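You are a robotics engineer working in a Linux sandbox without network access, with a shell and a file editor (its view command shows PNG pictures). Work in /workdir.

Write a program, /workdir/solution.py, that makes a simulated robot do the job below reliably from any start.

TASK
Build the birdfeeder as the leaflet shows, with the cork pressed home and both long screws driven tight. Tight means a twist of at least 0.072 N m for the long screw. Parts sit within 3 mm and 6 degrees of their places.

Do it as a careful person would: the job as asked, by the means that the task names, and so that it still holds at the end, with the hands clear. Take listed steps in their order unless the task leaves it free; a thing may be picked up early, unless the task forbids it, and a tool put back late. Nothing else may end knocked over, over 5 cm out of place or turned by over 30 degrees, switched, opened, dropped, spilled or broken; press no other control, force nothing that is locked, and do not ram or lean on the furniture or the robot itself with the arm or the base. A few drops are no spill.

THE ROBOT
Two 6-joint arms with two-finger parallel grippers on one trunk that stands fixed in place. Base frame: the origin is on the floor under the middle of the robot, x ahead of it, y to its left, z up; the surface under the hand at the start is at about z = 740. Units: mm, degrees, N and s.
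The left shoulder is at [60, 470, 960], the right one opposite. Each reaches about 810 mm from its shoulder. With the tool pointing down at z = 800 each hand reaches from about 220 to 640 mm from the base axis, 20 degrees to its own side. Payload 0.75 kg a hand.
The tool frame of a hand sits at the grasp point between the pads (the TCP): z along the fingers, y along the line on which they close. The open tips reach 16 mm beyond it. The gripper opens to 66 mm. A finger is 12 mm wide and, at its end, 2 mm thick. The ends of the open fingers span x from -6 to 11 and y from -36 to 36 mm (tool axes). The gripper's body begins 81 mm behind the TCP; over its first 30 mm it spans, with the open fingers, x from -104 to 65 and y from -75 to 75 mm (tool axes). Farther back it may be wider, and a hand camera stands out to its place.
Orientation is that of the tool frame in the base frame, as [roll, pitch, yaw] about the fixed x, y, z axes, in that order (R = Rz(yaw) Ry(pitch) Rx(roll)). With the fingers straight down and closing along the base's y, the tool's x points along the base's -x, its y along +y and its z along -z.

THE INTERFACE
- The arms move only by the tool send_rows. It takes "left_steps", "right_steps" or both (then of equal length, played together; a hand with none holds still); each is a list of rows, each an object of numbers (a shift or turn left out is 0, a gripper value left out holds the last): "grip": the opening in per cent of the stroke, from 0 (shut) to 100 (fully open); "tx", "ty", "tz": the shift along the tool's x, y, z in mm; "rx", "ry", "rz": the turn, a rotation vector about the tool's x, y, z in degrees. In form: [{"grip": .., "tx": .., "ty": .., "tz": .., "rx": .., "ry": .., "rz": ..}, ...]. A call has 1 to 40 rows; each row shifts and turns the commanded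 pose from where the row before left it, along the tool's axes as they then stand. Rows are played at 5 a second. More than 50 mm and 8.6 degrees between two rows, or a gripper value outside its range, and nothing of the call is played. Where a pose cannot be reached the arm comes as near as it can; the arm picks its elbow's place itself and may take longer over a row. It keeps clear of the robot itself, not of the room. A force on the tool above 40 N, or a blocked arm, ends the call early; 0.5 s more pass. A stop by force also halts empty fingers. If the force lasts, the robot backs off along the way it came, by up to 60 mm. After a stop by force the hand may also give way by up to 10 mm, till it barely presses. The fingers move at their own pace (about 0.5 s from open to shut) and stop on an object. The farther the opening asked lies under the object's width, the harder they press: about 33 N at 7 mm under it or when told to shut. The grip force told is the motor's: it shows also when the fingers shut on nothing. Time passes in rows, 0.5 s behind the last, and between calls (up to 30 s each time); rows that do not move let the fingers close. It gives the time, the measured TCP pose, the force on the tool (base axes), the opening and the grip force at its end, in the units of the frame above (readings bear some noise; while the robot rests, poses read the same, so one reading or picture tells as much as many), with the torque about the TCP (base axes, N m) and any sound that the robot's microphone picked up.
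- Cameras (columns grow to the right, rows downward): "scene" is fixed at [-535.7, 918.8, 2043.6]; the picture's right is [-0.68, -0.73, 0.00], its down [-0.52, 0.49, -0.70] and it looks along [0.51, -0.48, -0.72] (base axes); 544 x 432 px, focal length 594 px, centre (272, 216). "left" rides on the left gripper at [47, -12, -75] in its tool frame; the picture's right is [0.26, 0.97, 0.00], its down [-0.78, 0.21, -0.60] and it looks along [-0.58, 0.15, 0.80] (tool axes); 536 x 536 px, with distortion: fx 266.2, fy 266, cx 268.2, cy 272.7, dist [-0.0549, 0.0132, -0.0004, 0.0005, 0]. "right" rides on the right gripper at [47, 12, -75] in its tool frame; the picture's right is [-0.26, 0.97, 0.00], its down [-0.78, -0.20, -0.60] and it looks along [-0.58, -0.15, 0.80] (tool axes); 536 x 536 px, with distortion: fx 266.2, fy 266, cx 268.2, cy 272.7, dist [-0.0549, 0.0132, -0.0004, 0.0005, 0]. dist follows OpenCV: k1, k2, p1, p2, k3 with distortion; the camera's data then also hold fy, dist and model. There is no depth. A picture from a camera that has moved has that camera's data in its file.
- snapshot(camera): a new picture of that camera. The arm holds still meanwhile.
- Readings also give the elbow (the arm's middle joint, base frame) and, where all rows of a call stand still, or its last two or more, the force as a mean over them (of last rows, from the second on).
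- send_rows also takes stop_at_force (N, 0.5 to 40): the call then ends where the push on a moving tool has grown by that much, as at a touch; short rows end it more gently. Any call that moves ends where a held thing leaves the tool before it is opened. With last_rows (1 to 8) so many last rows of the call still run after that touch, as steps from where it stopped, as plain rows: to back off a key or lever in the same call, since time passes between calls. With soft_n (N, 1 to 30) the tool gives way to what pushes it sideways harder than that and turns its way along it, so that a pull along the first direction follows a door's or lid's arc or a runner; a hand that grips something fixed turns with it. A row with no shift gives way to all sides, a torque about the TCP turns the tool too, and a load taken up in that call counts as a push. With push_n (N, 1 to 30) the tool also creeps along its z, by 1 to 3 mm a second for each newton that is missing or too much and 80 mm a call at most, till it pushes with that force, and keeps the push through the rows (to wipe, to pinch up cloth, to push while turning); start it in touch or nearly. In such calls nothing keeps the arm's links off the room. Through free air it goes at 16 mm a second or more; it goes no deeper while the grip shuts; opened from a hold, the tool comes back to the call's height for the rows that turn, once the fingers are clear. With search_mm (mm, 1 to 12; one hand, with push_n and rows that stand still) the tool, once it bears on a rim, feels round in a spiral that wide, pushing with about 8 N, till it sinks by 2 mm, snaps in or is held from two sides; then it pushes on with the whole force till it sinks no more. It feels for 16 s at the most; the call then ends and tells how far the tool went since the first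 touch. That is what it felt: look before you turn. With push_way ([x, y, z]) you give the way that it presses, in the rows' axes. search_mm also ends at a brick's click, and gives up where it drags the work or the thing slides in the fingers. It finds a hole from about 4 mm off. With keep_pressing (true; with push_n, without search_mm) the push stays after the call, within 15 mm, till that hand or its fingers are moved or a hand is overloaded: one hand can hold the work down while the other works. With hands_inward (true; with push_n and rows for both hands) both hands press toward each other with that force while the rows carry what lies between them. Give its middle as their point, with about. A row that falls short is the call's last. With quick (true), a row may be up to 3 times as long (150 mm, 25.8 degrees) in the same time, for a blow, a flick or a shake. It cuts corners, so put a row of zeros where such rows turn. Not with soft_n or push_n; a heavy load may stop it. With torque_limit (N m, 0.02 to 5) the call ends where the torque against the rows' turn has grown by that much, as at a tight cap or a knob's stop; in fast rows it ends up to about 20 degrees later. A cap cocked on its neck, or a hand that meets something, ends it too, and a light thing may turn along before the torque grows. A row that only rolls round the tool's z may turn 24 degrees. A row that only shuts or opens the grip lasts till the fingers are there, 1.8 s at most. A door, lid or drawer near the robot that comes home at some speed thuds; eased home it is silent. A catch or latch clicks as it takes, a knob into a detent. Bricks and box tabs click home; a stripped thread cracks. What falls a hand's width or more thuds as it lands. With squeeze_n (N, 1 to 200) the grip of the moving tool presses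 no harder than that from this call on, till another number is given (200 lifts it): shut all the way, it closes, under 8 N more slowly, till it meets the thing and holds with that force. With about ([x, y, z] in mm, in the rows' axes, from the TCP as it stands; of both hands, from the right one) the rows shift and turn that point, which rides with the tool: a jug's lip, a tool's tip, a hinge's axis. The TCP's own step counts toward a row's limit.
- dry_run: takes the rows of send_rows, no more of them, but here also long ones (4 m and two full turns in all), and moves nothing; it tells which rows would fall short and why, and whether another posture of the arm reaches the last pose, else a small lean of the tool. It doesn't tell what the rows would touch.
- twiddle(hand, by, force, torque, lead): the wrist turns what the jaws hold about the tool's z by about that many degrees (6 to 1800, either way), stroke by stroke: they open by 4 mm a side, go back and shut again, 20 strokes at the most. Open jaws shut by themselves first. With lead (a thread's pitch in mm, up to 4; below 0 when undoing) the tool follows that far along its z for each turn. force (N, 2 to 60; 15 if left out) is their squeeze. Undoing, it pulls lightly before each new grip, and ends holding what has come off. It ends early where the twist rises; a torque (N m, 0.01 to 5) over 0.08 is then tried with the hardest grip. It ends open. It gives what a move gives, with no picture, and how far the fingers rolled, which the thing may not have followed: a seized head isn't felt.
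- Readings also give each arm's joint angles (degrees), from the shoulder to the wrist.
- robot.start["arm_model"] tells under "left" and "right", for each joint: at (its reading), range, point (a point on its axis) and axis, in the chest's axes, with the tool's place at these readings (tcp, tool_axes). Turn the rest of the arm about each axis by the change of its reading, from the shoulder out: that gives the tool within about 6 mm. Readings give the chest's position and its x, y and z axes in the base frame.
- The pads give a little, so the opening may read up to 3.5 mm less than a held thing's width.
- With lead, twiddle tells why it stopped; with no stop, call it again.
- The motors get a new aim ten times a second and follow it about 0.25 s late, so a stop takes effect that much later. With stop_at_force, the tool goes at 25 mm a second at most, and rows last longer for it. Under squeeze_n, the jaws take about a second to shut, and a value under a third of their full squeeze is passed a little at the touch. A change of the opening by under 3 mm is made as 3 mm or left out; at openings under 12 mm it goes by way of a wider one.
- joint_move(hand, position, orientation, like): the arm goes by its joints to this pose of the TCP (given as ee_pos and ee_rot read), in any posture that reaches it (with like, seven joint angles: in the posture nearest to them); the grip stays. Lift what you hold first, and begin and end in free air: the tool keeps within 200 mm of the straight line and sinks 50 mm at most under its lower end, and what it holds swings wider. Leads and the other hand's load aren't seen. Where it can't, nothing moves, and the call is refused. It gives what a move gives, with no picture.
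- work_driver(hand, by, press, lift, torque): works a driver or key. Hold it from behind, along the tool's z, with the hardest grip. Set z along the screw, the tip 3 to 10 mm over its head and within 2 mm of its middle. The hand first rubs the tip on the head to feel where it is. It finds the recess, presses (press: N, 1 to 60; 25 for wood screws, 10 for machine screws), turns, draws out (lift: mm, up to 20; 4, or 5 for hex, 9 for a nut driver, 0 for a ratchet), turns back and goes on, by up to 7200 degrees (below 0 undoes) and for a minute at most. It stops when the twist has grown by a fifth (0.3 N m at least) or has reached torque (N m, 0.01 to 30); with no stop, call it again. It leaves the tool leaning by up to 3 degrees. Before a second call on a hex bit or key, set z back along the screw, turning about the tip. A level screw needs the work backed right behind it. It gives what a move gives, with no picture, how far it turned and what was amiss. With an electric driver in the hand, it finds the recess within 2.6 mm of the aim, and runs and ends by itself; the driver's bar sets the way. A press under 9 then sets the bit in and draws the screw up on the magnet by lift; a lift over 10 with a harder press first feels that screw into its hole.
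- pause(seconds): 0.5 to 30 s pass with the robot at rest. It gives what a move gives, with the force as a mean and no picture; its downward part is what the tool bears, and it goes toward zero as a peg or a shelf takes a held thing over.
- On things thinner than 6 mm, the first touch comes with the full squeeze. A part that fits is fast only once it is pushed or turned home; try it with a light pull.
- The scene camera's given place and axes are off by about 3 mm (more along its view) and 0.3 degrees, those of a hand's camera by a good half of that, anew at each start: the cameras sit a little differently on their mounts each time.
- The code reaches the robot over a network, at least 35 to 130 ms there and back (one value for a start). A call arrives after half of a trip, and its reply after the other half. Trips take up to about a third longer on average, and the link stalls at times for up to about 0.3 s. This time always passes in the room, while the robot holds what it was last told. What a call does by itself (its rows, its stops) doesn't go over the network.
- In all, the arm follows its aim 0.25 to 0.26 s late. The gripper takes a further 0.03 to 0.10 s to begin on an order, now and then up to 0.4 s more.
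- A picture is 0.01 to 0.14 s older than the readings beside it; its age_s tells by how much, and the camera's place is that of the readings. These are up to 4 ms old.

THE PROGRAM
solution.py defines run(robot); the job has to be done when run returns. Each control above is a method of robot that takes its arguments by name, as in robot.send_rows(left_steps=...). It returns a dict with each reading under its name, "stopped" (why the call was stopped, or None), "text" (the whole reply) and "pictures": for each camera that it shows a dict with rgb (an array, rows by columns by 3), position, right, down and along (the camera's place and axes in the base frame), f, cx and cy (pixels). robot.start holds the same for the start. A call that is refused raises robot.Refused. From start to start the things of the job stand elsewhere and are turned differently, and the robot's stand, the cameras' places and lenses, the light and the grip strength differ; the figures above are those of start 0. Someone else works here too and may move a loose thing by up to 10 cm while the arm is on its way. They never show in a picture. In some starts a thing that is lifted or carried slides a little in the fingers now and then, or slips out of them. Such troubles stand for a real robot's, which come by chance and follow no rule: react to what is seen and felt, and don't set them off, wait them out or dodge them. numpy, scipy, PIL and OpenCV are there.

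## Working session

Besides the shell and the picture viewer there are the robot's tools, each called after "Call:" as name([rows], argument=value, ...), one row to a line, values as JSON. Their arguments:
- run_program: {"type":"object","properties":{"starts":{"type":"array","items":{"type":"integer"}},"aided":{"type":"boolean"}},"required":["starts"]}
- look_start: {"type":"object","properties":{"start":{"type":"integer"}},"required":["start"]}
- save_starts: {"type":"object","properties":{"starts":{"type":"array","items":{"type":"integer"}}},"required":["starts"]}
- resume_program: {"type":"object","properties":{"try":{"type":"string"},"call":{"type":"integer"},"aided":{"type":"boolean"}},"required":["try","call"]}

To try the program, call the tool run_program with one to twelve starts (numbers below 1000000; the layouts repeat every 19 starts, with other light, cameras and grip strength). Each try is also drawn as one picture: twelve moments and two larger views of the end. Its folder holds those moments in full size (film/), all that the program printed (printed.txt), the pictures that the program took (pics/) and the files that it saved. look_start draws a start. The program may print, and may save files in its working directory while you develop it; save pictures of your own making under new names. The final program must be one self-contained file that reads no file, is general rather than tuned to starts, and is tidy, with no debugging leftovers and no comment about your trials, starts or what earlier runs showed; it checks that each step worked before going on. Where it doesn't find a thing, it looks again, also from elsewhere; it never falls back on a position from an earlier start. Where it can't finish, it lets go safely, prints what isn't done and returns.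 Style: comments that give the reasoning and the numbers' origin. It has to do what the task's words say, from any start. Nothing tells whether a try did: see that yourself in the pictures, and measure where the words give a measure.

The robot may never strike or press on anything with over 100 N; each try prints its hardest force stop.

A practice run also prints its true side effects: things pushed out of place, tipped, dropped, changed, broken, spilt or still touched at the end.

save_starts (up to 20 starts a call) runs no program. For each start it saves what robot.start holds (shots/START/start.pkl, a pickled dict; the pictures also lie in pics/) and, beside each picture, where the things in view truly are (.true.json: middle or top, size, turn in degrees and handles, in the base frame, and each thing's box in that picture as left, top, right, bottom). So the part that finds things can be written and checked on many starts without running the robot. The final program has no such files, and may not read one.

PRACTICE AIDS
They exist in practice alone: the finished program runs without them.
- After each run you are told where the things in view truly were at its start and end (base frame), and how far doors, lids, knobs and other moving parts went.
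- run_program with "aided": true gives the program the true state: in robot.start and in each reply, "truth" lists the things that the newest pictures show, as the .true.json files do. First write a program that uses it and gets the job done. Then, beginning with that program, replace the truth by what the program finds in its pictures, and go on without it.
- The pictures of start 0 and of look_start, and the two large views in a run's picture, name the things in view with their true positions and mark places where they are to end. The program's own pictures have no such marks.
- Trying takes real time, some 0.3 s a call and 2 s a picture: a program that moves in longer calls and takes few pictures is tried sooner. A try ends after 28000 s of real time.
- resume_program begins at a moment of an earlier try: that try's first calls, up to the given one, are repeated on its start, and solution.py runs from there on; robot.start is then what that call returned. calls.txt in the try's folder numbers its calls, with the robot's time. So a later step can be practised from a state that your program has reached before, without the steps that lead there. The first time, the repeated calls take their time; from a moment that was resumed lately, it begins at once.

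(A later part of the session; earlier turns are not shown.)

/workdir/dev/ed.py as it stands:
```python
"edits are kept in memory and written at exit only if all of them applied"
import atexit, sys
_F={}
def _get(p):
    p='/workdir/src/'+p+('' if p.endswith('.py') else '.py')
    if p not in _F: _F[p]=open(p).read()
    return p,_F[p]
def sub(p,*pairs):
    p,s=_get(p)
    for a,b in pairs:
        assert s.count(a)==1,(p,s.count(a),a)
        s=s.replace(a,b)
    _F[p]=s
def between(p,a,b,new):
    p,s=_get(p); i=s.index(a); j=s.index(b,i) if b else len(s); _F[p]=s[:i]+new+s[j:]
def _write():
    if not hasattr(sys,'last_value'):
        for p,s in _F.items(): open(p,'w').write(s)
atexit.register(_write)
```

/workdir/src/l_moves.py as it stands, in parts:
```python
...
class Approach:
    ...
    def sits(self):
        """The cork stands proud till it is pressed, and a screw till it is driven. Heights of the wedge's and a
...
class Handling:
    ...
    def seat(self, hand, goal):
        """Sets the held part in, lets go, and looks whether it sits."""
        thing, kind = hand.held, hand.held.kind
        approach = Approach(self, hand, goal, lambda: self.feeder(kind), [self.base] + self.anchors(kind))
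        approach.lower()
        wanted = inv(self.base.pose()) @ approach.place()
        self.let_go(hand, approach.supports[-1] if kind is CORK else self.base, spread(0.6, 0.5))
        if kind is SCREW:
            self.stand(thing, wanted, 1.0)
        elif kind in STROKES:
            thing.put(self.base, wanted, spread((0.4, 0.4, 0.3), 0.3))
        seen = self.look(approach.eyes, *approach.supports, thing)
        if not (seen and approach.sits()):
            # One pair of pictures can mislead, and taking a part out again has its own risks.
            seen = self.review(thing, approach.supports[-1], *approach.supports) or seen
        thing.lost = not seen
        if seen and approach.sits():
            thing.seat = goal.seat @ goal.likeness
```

View /workdir/tmp/a.png

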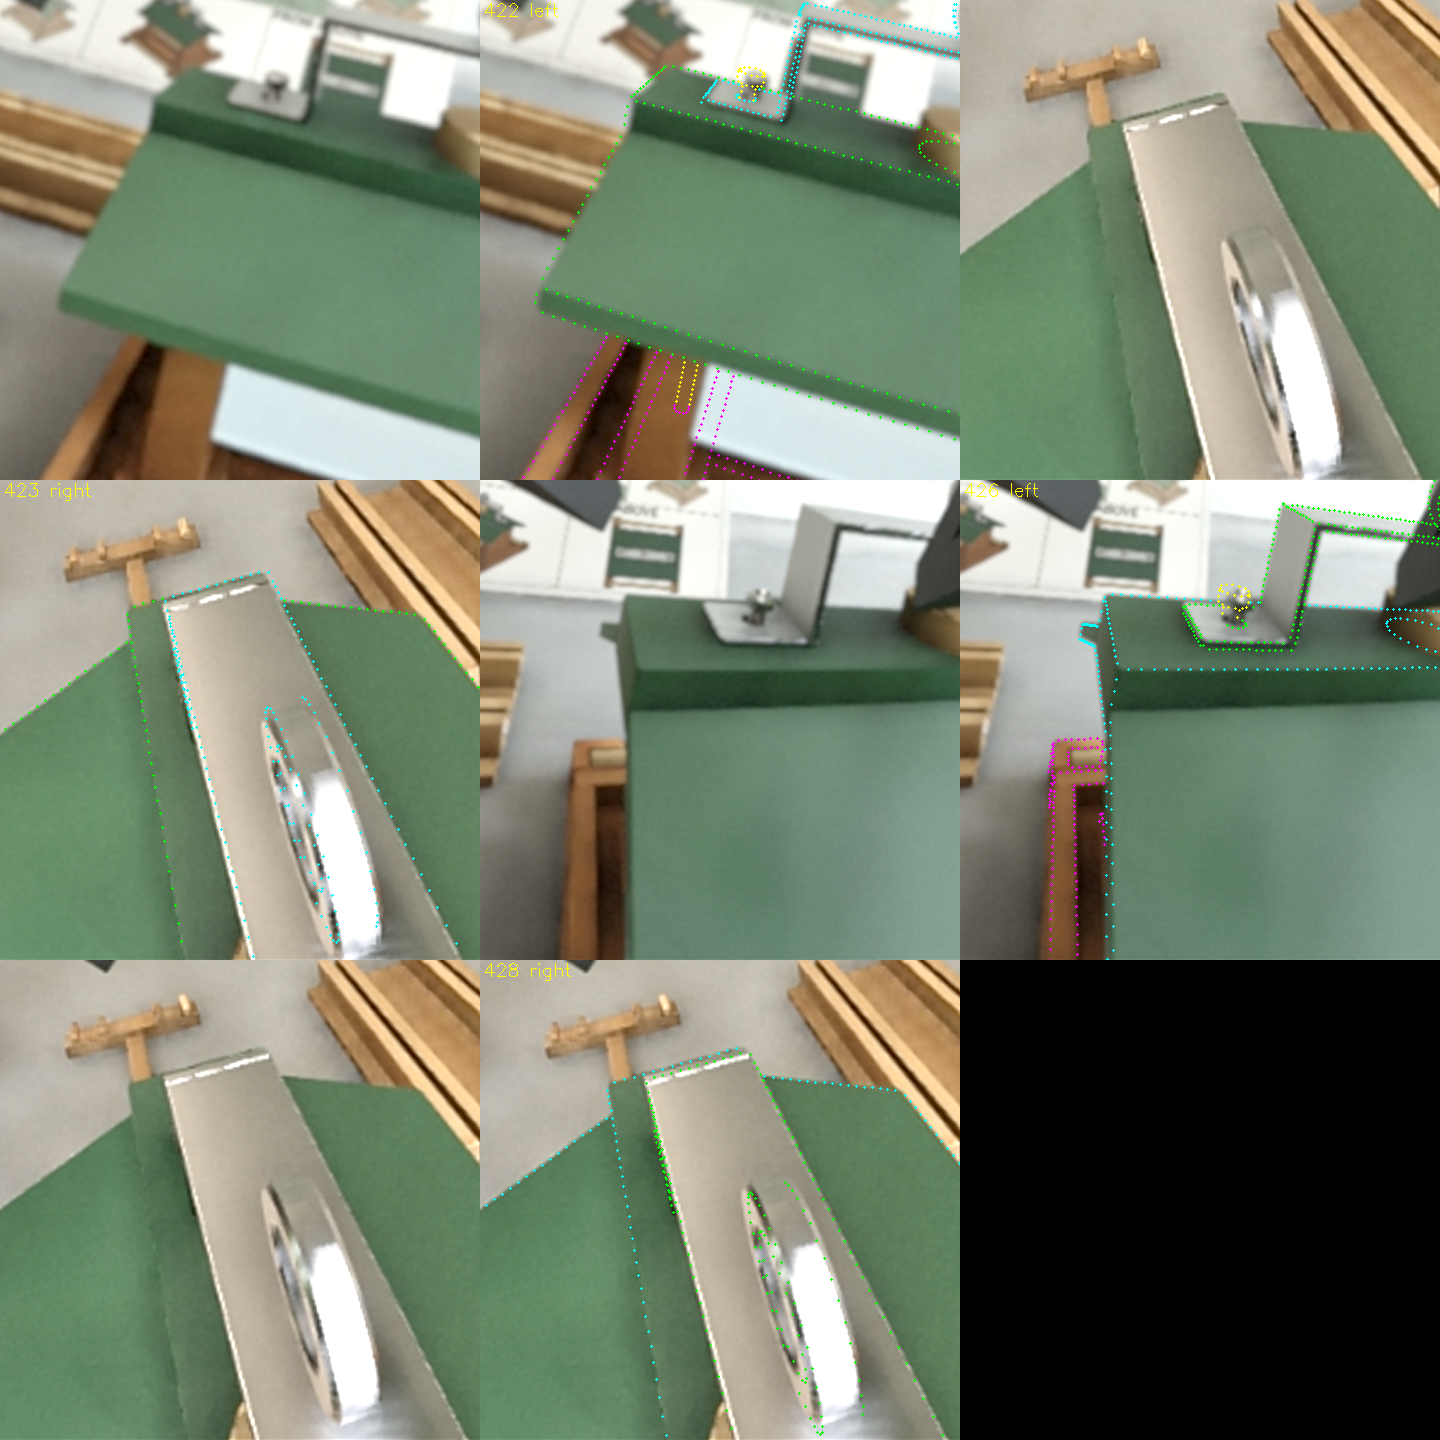

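```bash
cd /workdir && python dev/tr.py 042_start118 520 562 "long screw,shaft" | cut -c1-330 | grep -v "^5[0-9][0-9] snap" ; python dev/tr.py 041_start112 498 531 "long screw,shaft" | cut -c1-330 | grep -v "^5[0-9][0-9] snap"
```

```text
523 send  go 4 [ 0.47 1.52 -0.91 0.26 -0.05 0.08] 
524 send  go 4 [ 0.1 -0.15 -0.23 -0.03 0.06 -0.01] 
525 send  go -3 [ 0.44 -0.54 0.47 -0.13 -0.03 -0.05] 
526 send drive 0 None [-0.12, 0.0, 0.02] [6.2, 4.8, 11.0] 2.35 [ 1.12 -1.33 -2.65 -1.28 -0.99 -0.02] || lon(-75 -0 82 y88 t2) lon(74 0 82 y36 t2)
527 send drive 0 None [0.0, 0.07, 0.02] [3.1, 2.4, 11.8] 2.30 [ 1.24 -1.39 -2.6 -1.49 -1.18 -0.03] || lon(-75 -0 82 y88 t2) lon(74 0 82 y83 t2)
528 send drive 1 None [0.04, 0.03, 0.07] [5.7, 3.2, 14.1] 2.44 [-1.36 -0.06 -2.74 -1.8 -1.37 0.06] || lon(-75 -0 82 y88 t2) lon(76 -1 82 y-89 t1)
529 send drive 2 None [0.07, 0.03, 0.14] [2.0, 1.1, 12.9] 2.31 [-1.6 0.56 -2.61 -1.91 -1.46 0.15] || lon(-75 -0 82 y88 t2) lon(76 -1 82 y-80 t1)
530 send drive 3 None [0.07, 0.04, 0.12] [2.3, 1.8, 9.9] 2.31 [-1.7 0.66 -2.61 -1.91 -1.46 0.15] || lon(-75 -0 82 y88 t2) lon(76 -1 82 y-5 t1)
531 send drive 4 None [0.06, 0.02, 0.12] [1.9, 0.5, 11.9] 2.31 [-1.59 0.47 -2.61 -1.91 -1.46 0.05] || lon(-75 -0 82 y88 t2) lon(76 -1 82 y73 t1)
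532 send  || lon(-75 -0 82 y88 t2) lon(75 0 82 y-7 t2)
538 send  go 5 [-0.8 -0.63 0.85 -0.13 0.1 0.04] 
541 send  go -3 [ 0.21 -2.48 3.07 -0.46 -0.27 -0.21] || lon(-75 -0 82 y88 t2) lon(75 0 79 y-81 t0)
542 send drive 0 None [0.01, 0.09, 0.12] [7.0, 3.9, 8.3] 5.36 [ 0.31 -2.65 -2.83 -1.19 -0.84 -0.17] || lon(-75 -0 82 y88 t2) lon(75 0 78 y60 t0)
543 send drive 0 None [-0.01, 0.01, 0.19] [7.5, 4.2, 9.0] 7.34 [ 0.05 -2.39 -4.82 -1.39 -0.93 -0.18] || lon(-75 -0 82 y88 t2) lon(75 0 76 y-72 t0)
544 send heard click; drive 0 None [-0.06, -0.08, 0.29] [6.2, 6.2, 11.7] 9.15 [ 0.6 -0.08 -6.62 -1.8 -0.91 0.7 ] || lon(-75 -0 82 y88 t2) lon(75 0 75 y35 t0)
545 send ===== driving a screw; plan driver right cost 0.31 grasp [ 0. 0. 90.] goal [339.3 -84.9 887.7] 30.00 0.00 || lon(-75 -1 82 y88 t2) lon(75 1 75 y36 t0)
551 send  go 5 [-0.83 0.54 -0.2 0.03 0.17 0.03] 
554 send  go -3 [ 3.07 1.76 4.17 0.34 -0.76 0.09] || lon(-76 0 82 y88 t1) lon(75 1 75 y36 t0)
555 send drive 0 None [0.0, 0.0, 0.03] [7.2, 9.5, 10.2] -0.53 [ 3.51 1.84 1.09 0.69 -1.58 0.05] || lon(-77 0 82 y77 t0) lon(75 1 75 y36 t0)
556 send drive 0 None [-0.06, 0.07, 0.06] [3.6, 5.5, 10.0] 2.37 [ 1.11 1.11 -1.82 0.69 -1.58 0.03] || lon(-77 -1 82 y74 t1) lon(75 1 75 y36 t0)
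557 send drive 0 None [0.11, 0.03, 0.01] [2.4, 2.6, 8.1] 2.27 [ 0.94 1.24 -1.71 0.87 -1.89 0.02] || lon(-77 -1 82 y20 t1) lon(75 1 75 y36 t0)
558 send drive 1 None [0.04, 0.12, 0.03] [5.3, 6.9, 14.6] 2.35 [ 0.77 0.56 -1.79 1.3 -2.83 -0.04] || lon(-76 -1 82 y0 t1) lon(75 1 75 y36 t0)
559 send drive 2 None [-0.16, 0.15, -0.01] [3.8, 4.4, 14.6] 5.80 [-2.41 -1.19 -5.25 1.03 -2.51 -0.04] || lon(-75 -1 78 y67 t0) lon(75 1 75 y36 t0)
560 send drive 2 None [-0.09, 0.11, 0.02] [4.5, 6.9, 14.0] 8.32 [-2.55 -1.62 -7.77 1.03 -2.41 -0.05] || lon(-75 -1 76 y82 t0) lon(75 1 75 y36 t0)
561 send heard click; drive 2 None [0.2, -0.15, 0.31] [5.2, 8.4, 15.7] 9.19 [-1.91 4.85 -8.64 1.39 -3.14 1.21] || lon(-75 -1 75 y-63 t0) lon(75 1 75 y36 t0)
562 send ===== putting the driver away || lon(-75 -1 75 y-64 t0) lon(75 -0 75 y36 t0)
498 send  go 5 [ 0.63 1.73 -2.85 -0.04 0.36 0.15] || lon(-75 1 82 y57 t2) lon(75 -0 75 y-42 t0)
499 send  go 5 [ 0.33 -1.15 -0.96 -0.05 0.16 -0.06] 
502 send  go -3 [ 0.8 -0.35 4.91 0.21 -0.42 -0.02] || lon(-76 1 82 y57 t1) lon(75 -0 75 y-42 t0)
503 send drive 0 None [-0.1, 0.05, 0.03] [7.2, 8.2, 11.1] 1.23 [ 1.97 -0.58 -1.09 0.63 -1.65 -0.12] || lon(-76 0 82 y-60 t1) lon(75 -0 75 y-42 t0)
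504 send drive 0 None [-0.05, 0.05, 0.01] [5.9, 8.0, 9.1] 1.21 [ 1.93 -0.49 -1.07 0.73 -1.75 -0.13] || lon(-76 0 82 y-68 t1) lon(75 -0 75 y-42 t0)
505 send drive 1 None [0.01, -0.1, 0.07] [4.4, 4.4, 15.4] 1.23 [ 1.56 -1.13 -1.09 1.15 -2.89 -0.22] || lon(-75 0 82 y-55 t1) lon(75 -0 75 y-42 t0)
506 send drive 2 None [0.05, 0.02, 0.11] [4.8, 3.2, 17.2] 1.50 [ 1.19 -1.2 -1.36 1.24 -2.99 -0.23] || lon(-75 0 82 y86 t1) lon(75 -0 75 y-42 t0)
507 send drive 3 None [-0.05, 0.04, 0.14] [3.8, 3.5, 14.6] 1.40 [ 1.24 -1.1 -1.26 1.25 -3. -0.13] || lon(-75 -1 82 y-71 t1) lon(75 -0 75 y-42 t0)
508 send drive 4 None [-0.03, -0.1, 0.15] [3.1, 2.5, 17.3] 1.50 [ 1.47 -0.89 -1.36 1.25 -3. -0.13] || lon(-75 -1 82 y-56 t1) lon(75 -0 75 y-42 t0)
509 send  || lon(-75 1 82 y-22 t1) lon(75 -0 75 y-42 t0)
521 send  go 5 [ 0.96 0.83 1.76 -0.06 -0.18 0.09] 
522 send  go 5 [ 0.16 -0.03 -0.85 -0.16 -0.07 -0.02] 
525 send  go 4 [ 0.73 -0.07 0.24 -0.04 -0.12 -0.13] 
526 send  go -3 [ 0.7 1.16 3.29 0.46 -0.36 0.22] || lon(-77 1 82 y-22 t0) lon(75 -0 75 y-42 t0)
527 send drive 0 None [-0.19, 0.15, 0.03] [3.8, 6.7, 9.2] 3.33 [ 0.85 -0.1 -3.07 0.93 -0.89 0.15] || lon(-75 0 79 y17 t0) lon(75 -0 75 y-42 t0)
528 send drive 0 None [-0.1, 0.08, 0.01] [5.1, 7.4, 8.9] 5.51 [ 0.64 0.01 -5.24 1.12 -1. 0.13] || lon(-75 0 78 y71 t0) lon(75 -0 75 y-42 t0)
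529 send drive 0 None [-0.02, -0.01, 0.02] [6.0, 7.7, 7.5] 6.87 [ 0.73 0.32 -6.61 1.31 -1.12 0.11] || lon(-75 0 76 y14 t0) lon(75 -0 75 y-42 t0)
530 send heard click; drive 0 None [-0.08, -0.14, 0.43] [5.9, 9.3, 10.6] 7.83 [ 0.35 1.4 -7.57 1.51 -1.63 1.26] || lon(-75 0 75 y0 t0) lon(75 -0 75 y-42 t0)
531 send ===== putting the driver away || lon(-75 -0 75 y0 t0) lon(75 0 75 y-41 t0)
```

```bash
cd /workdir && cat > tmp/e.py <<'E'
exec(open('dev/ed.py').read())
sub('l_moves.py',
("""        thing.lost = not seen
        if seen and approach.sits():
""","""        # A screw has nowhere to go but down its holes. Its head alone may be too small to show; the driver will feel it.
        thing.lost = not seen and kind is not SCREW
        if not thing.lost and approach.sits():
"""))
E
python tmp/e.py; for r in 028_start71 028_start74 030_start85 030_start88 041_start116 042_start122; do n=$(grep "left the tool" runs/$r/notes.txt | head -1 | awk '{print $1}'); k=$(grep "left the tool" runs/$r/notes.txt | head -1 | awk '{print $5}'); echo "## $r $n $k"; python dev/tr.py $r $((n-3)) $((n+2)) "$k@" | cut -c1-250 | sed 's/; the commanded.*||/ ||/' ; done
```

```text
## 028_start71 178 perch
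175 send grip perch 10.50 [-0.16 0.84 0.41 0.15 -0.04 0.02] || per(409 305 746 y-91 t32) per(435 10 756 y-90 t79)
176 send  || per(409 305 772 y-91 t32) per(435 10 756 y-90 t79)
178 send TROUBLE the perch the left arm was stopped: stopped in row 18 (left hand): the held thing left the tool || per(257 112 769 y-94 t172) per(435 10 756 y-90 t79)
179 send heard thud, thud || per(123 177 52 y-83 t124) per(435 10 756 y-90 t79)
## 028_start74 176 gable
173 snap  || gab(348 119 806 y-90 t0) gab(383 447 814 y-115 t1)
174 send  || gab(348 119 806 y-90 t0) gab(382 447 814 y-115 t1)
176 send TROUBLE the gable the left arm was stopped: stopped in row 10 (left hand): the held thing left the tool || gab(348 119 806 y-90 t0) gab(379 448 790 y-113 t0)
177 send  || gab(348 119 806 y-90 t0) gab(379 447 790 y-113 t0)
## 030_start85 180 perch
177 send  || per(188 228 746 y-92 t34) per(252 0 756 y-91 t11)
179 send grip perch 9.60 [ 0.4 0.51 -1.25 -0.28 -0.11 0.04] || per(187 228 746 y-91 t36) per(252 0 756 y-91 t11)
180 send TROUBLE the perch the left arm was stopped: stopped in row 3 (left hand): the held thing left the tool || per(179 228 746 y-91 t113) per(252 0 756 y-91 t11)
182 send ===== the perch 
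## 030_start88 222 gable
219 send  || gab(468 411 816 y-69 t1) gab(340 433 790 y-107 t0)
221 send  || gab(468 411 817 y-69 t1) gab(340 433 790 y-107 t0)
222 send TROUBLE the gable the left arm was stopped: stopped in row 10 (left hand): the held thing left the tool || gab(448 475 749 y128 t90) gab(340 433 790 y-107 t0)
## 041_start116 189 gable
186 send  || gab(339 112 806 y-90 t0) gab(337 468 815 y-120 t0)
187 snap  || gab(339 112 806 y-90 t0) gab(337 467 815 y-120 t0)
189 send TROUBLE the gable the left arm was stopped: stopped in row 5 (left hand): the held thing left the tool || gab(339 112 806 y-90 t0) gab(350 460 790 y-119 t0)
## 042_start122 296 roof
293 snap  slide roof 437 216 [6. 0.] || roo(345 -216 761 y-86 t0)
295 send grip roof 43.30 [ 2.18 1.99 -0.97 -0.41 0.03 0.17] || roo(346 -216 761 y-86 t0)
296 send TROUBLE the roof the right arm was stopped: stopped in row 8 (right hand): the held thing left the tool || roo(347 -216 761 y-87 t0)
```

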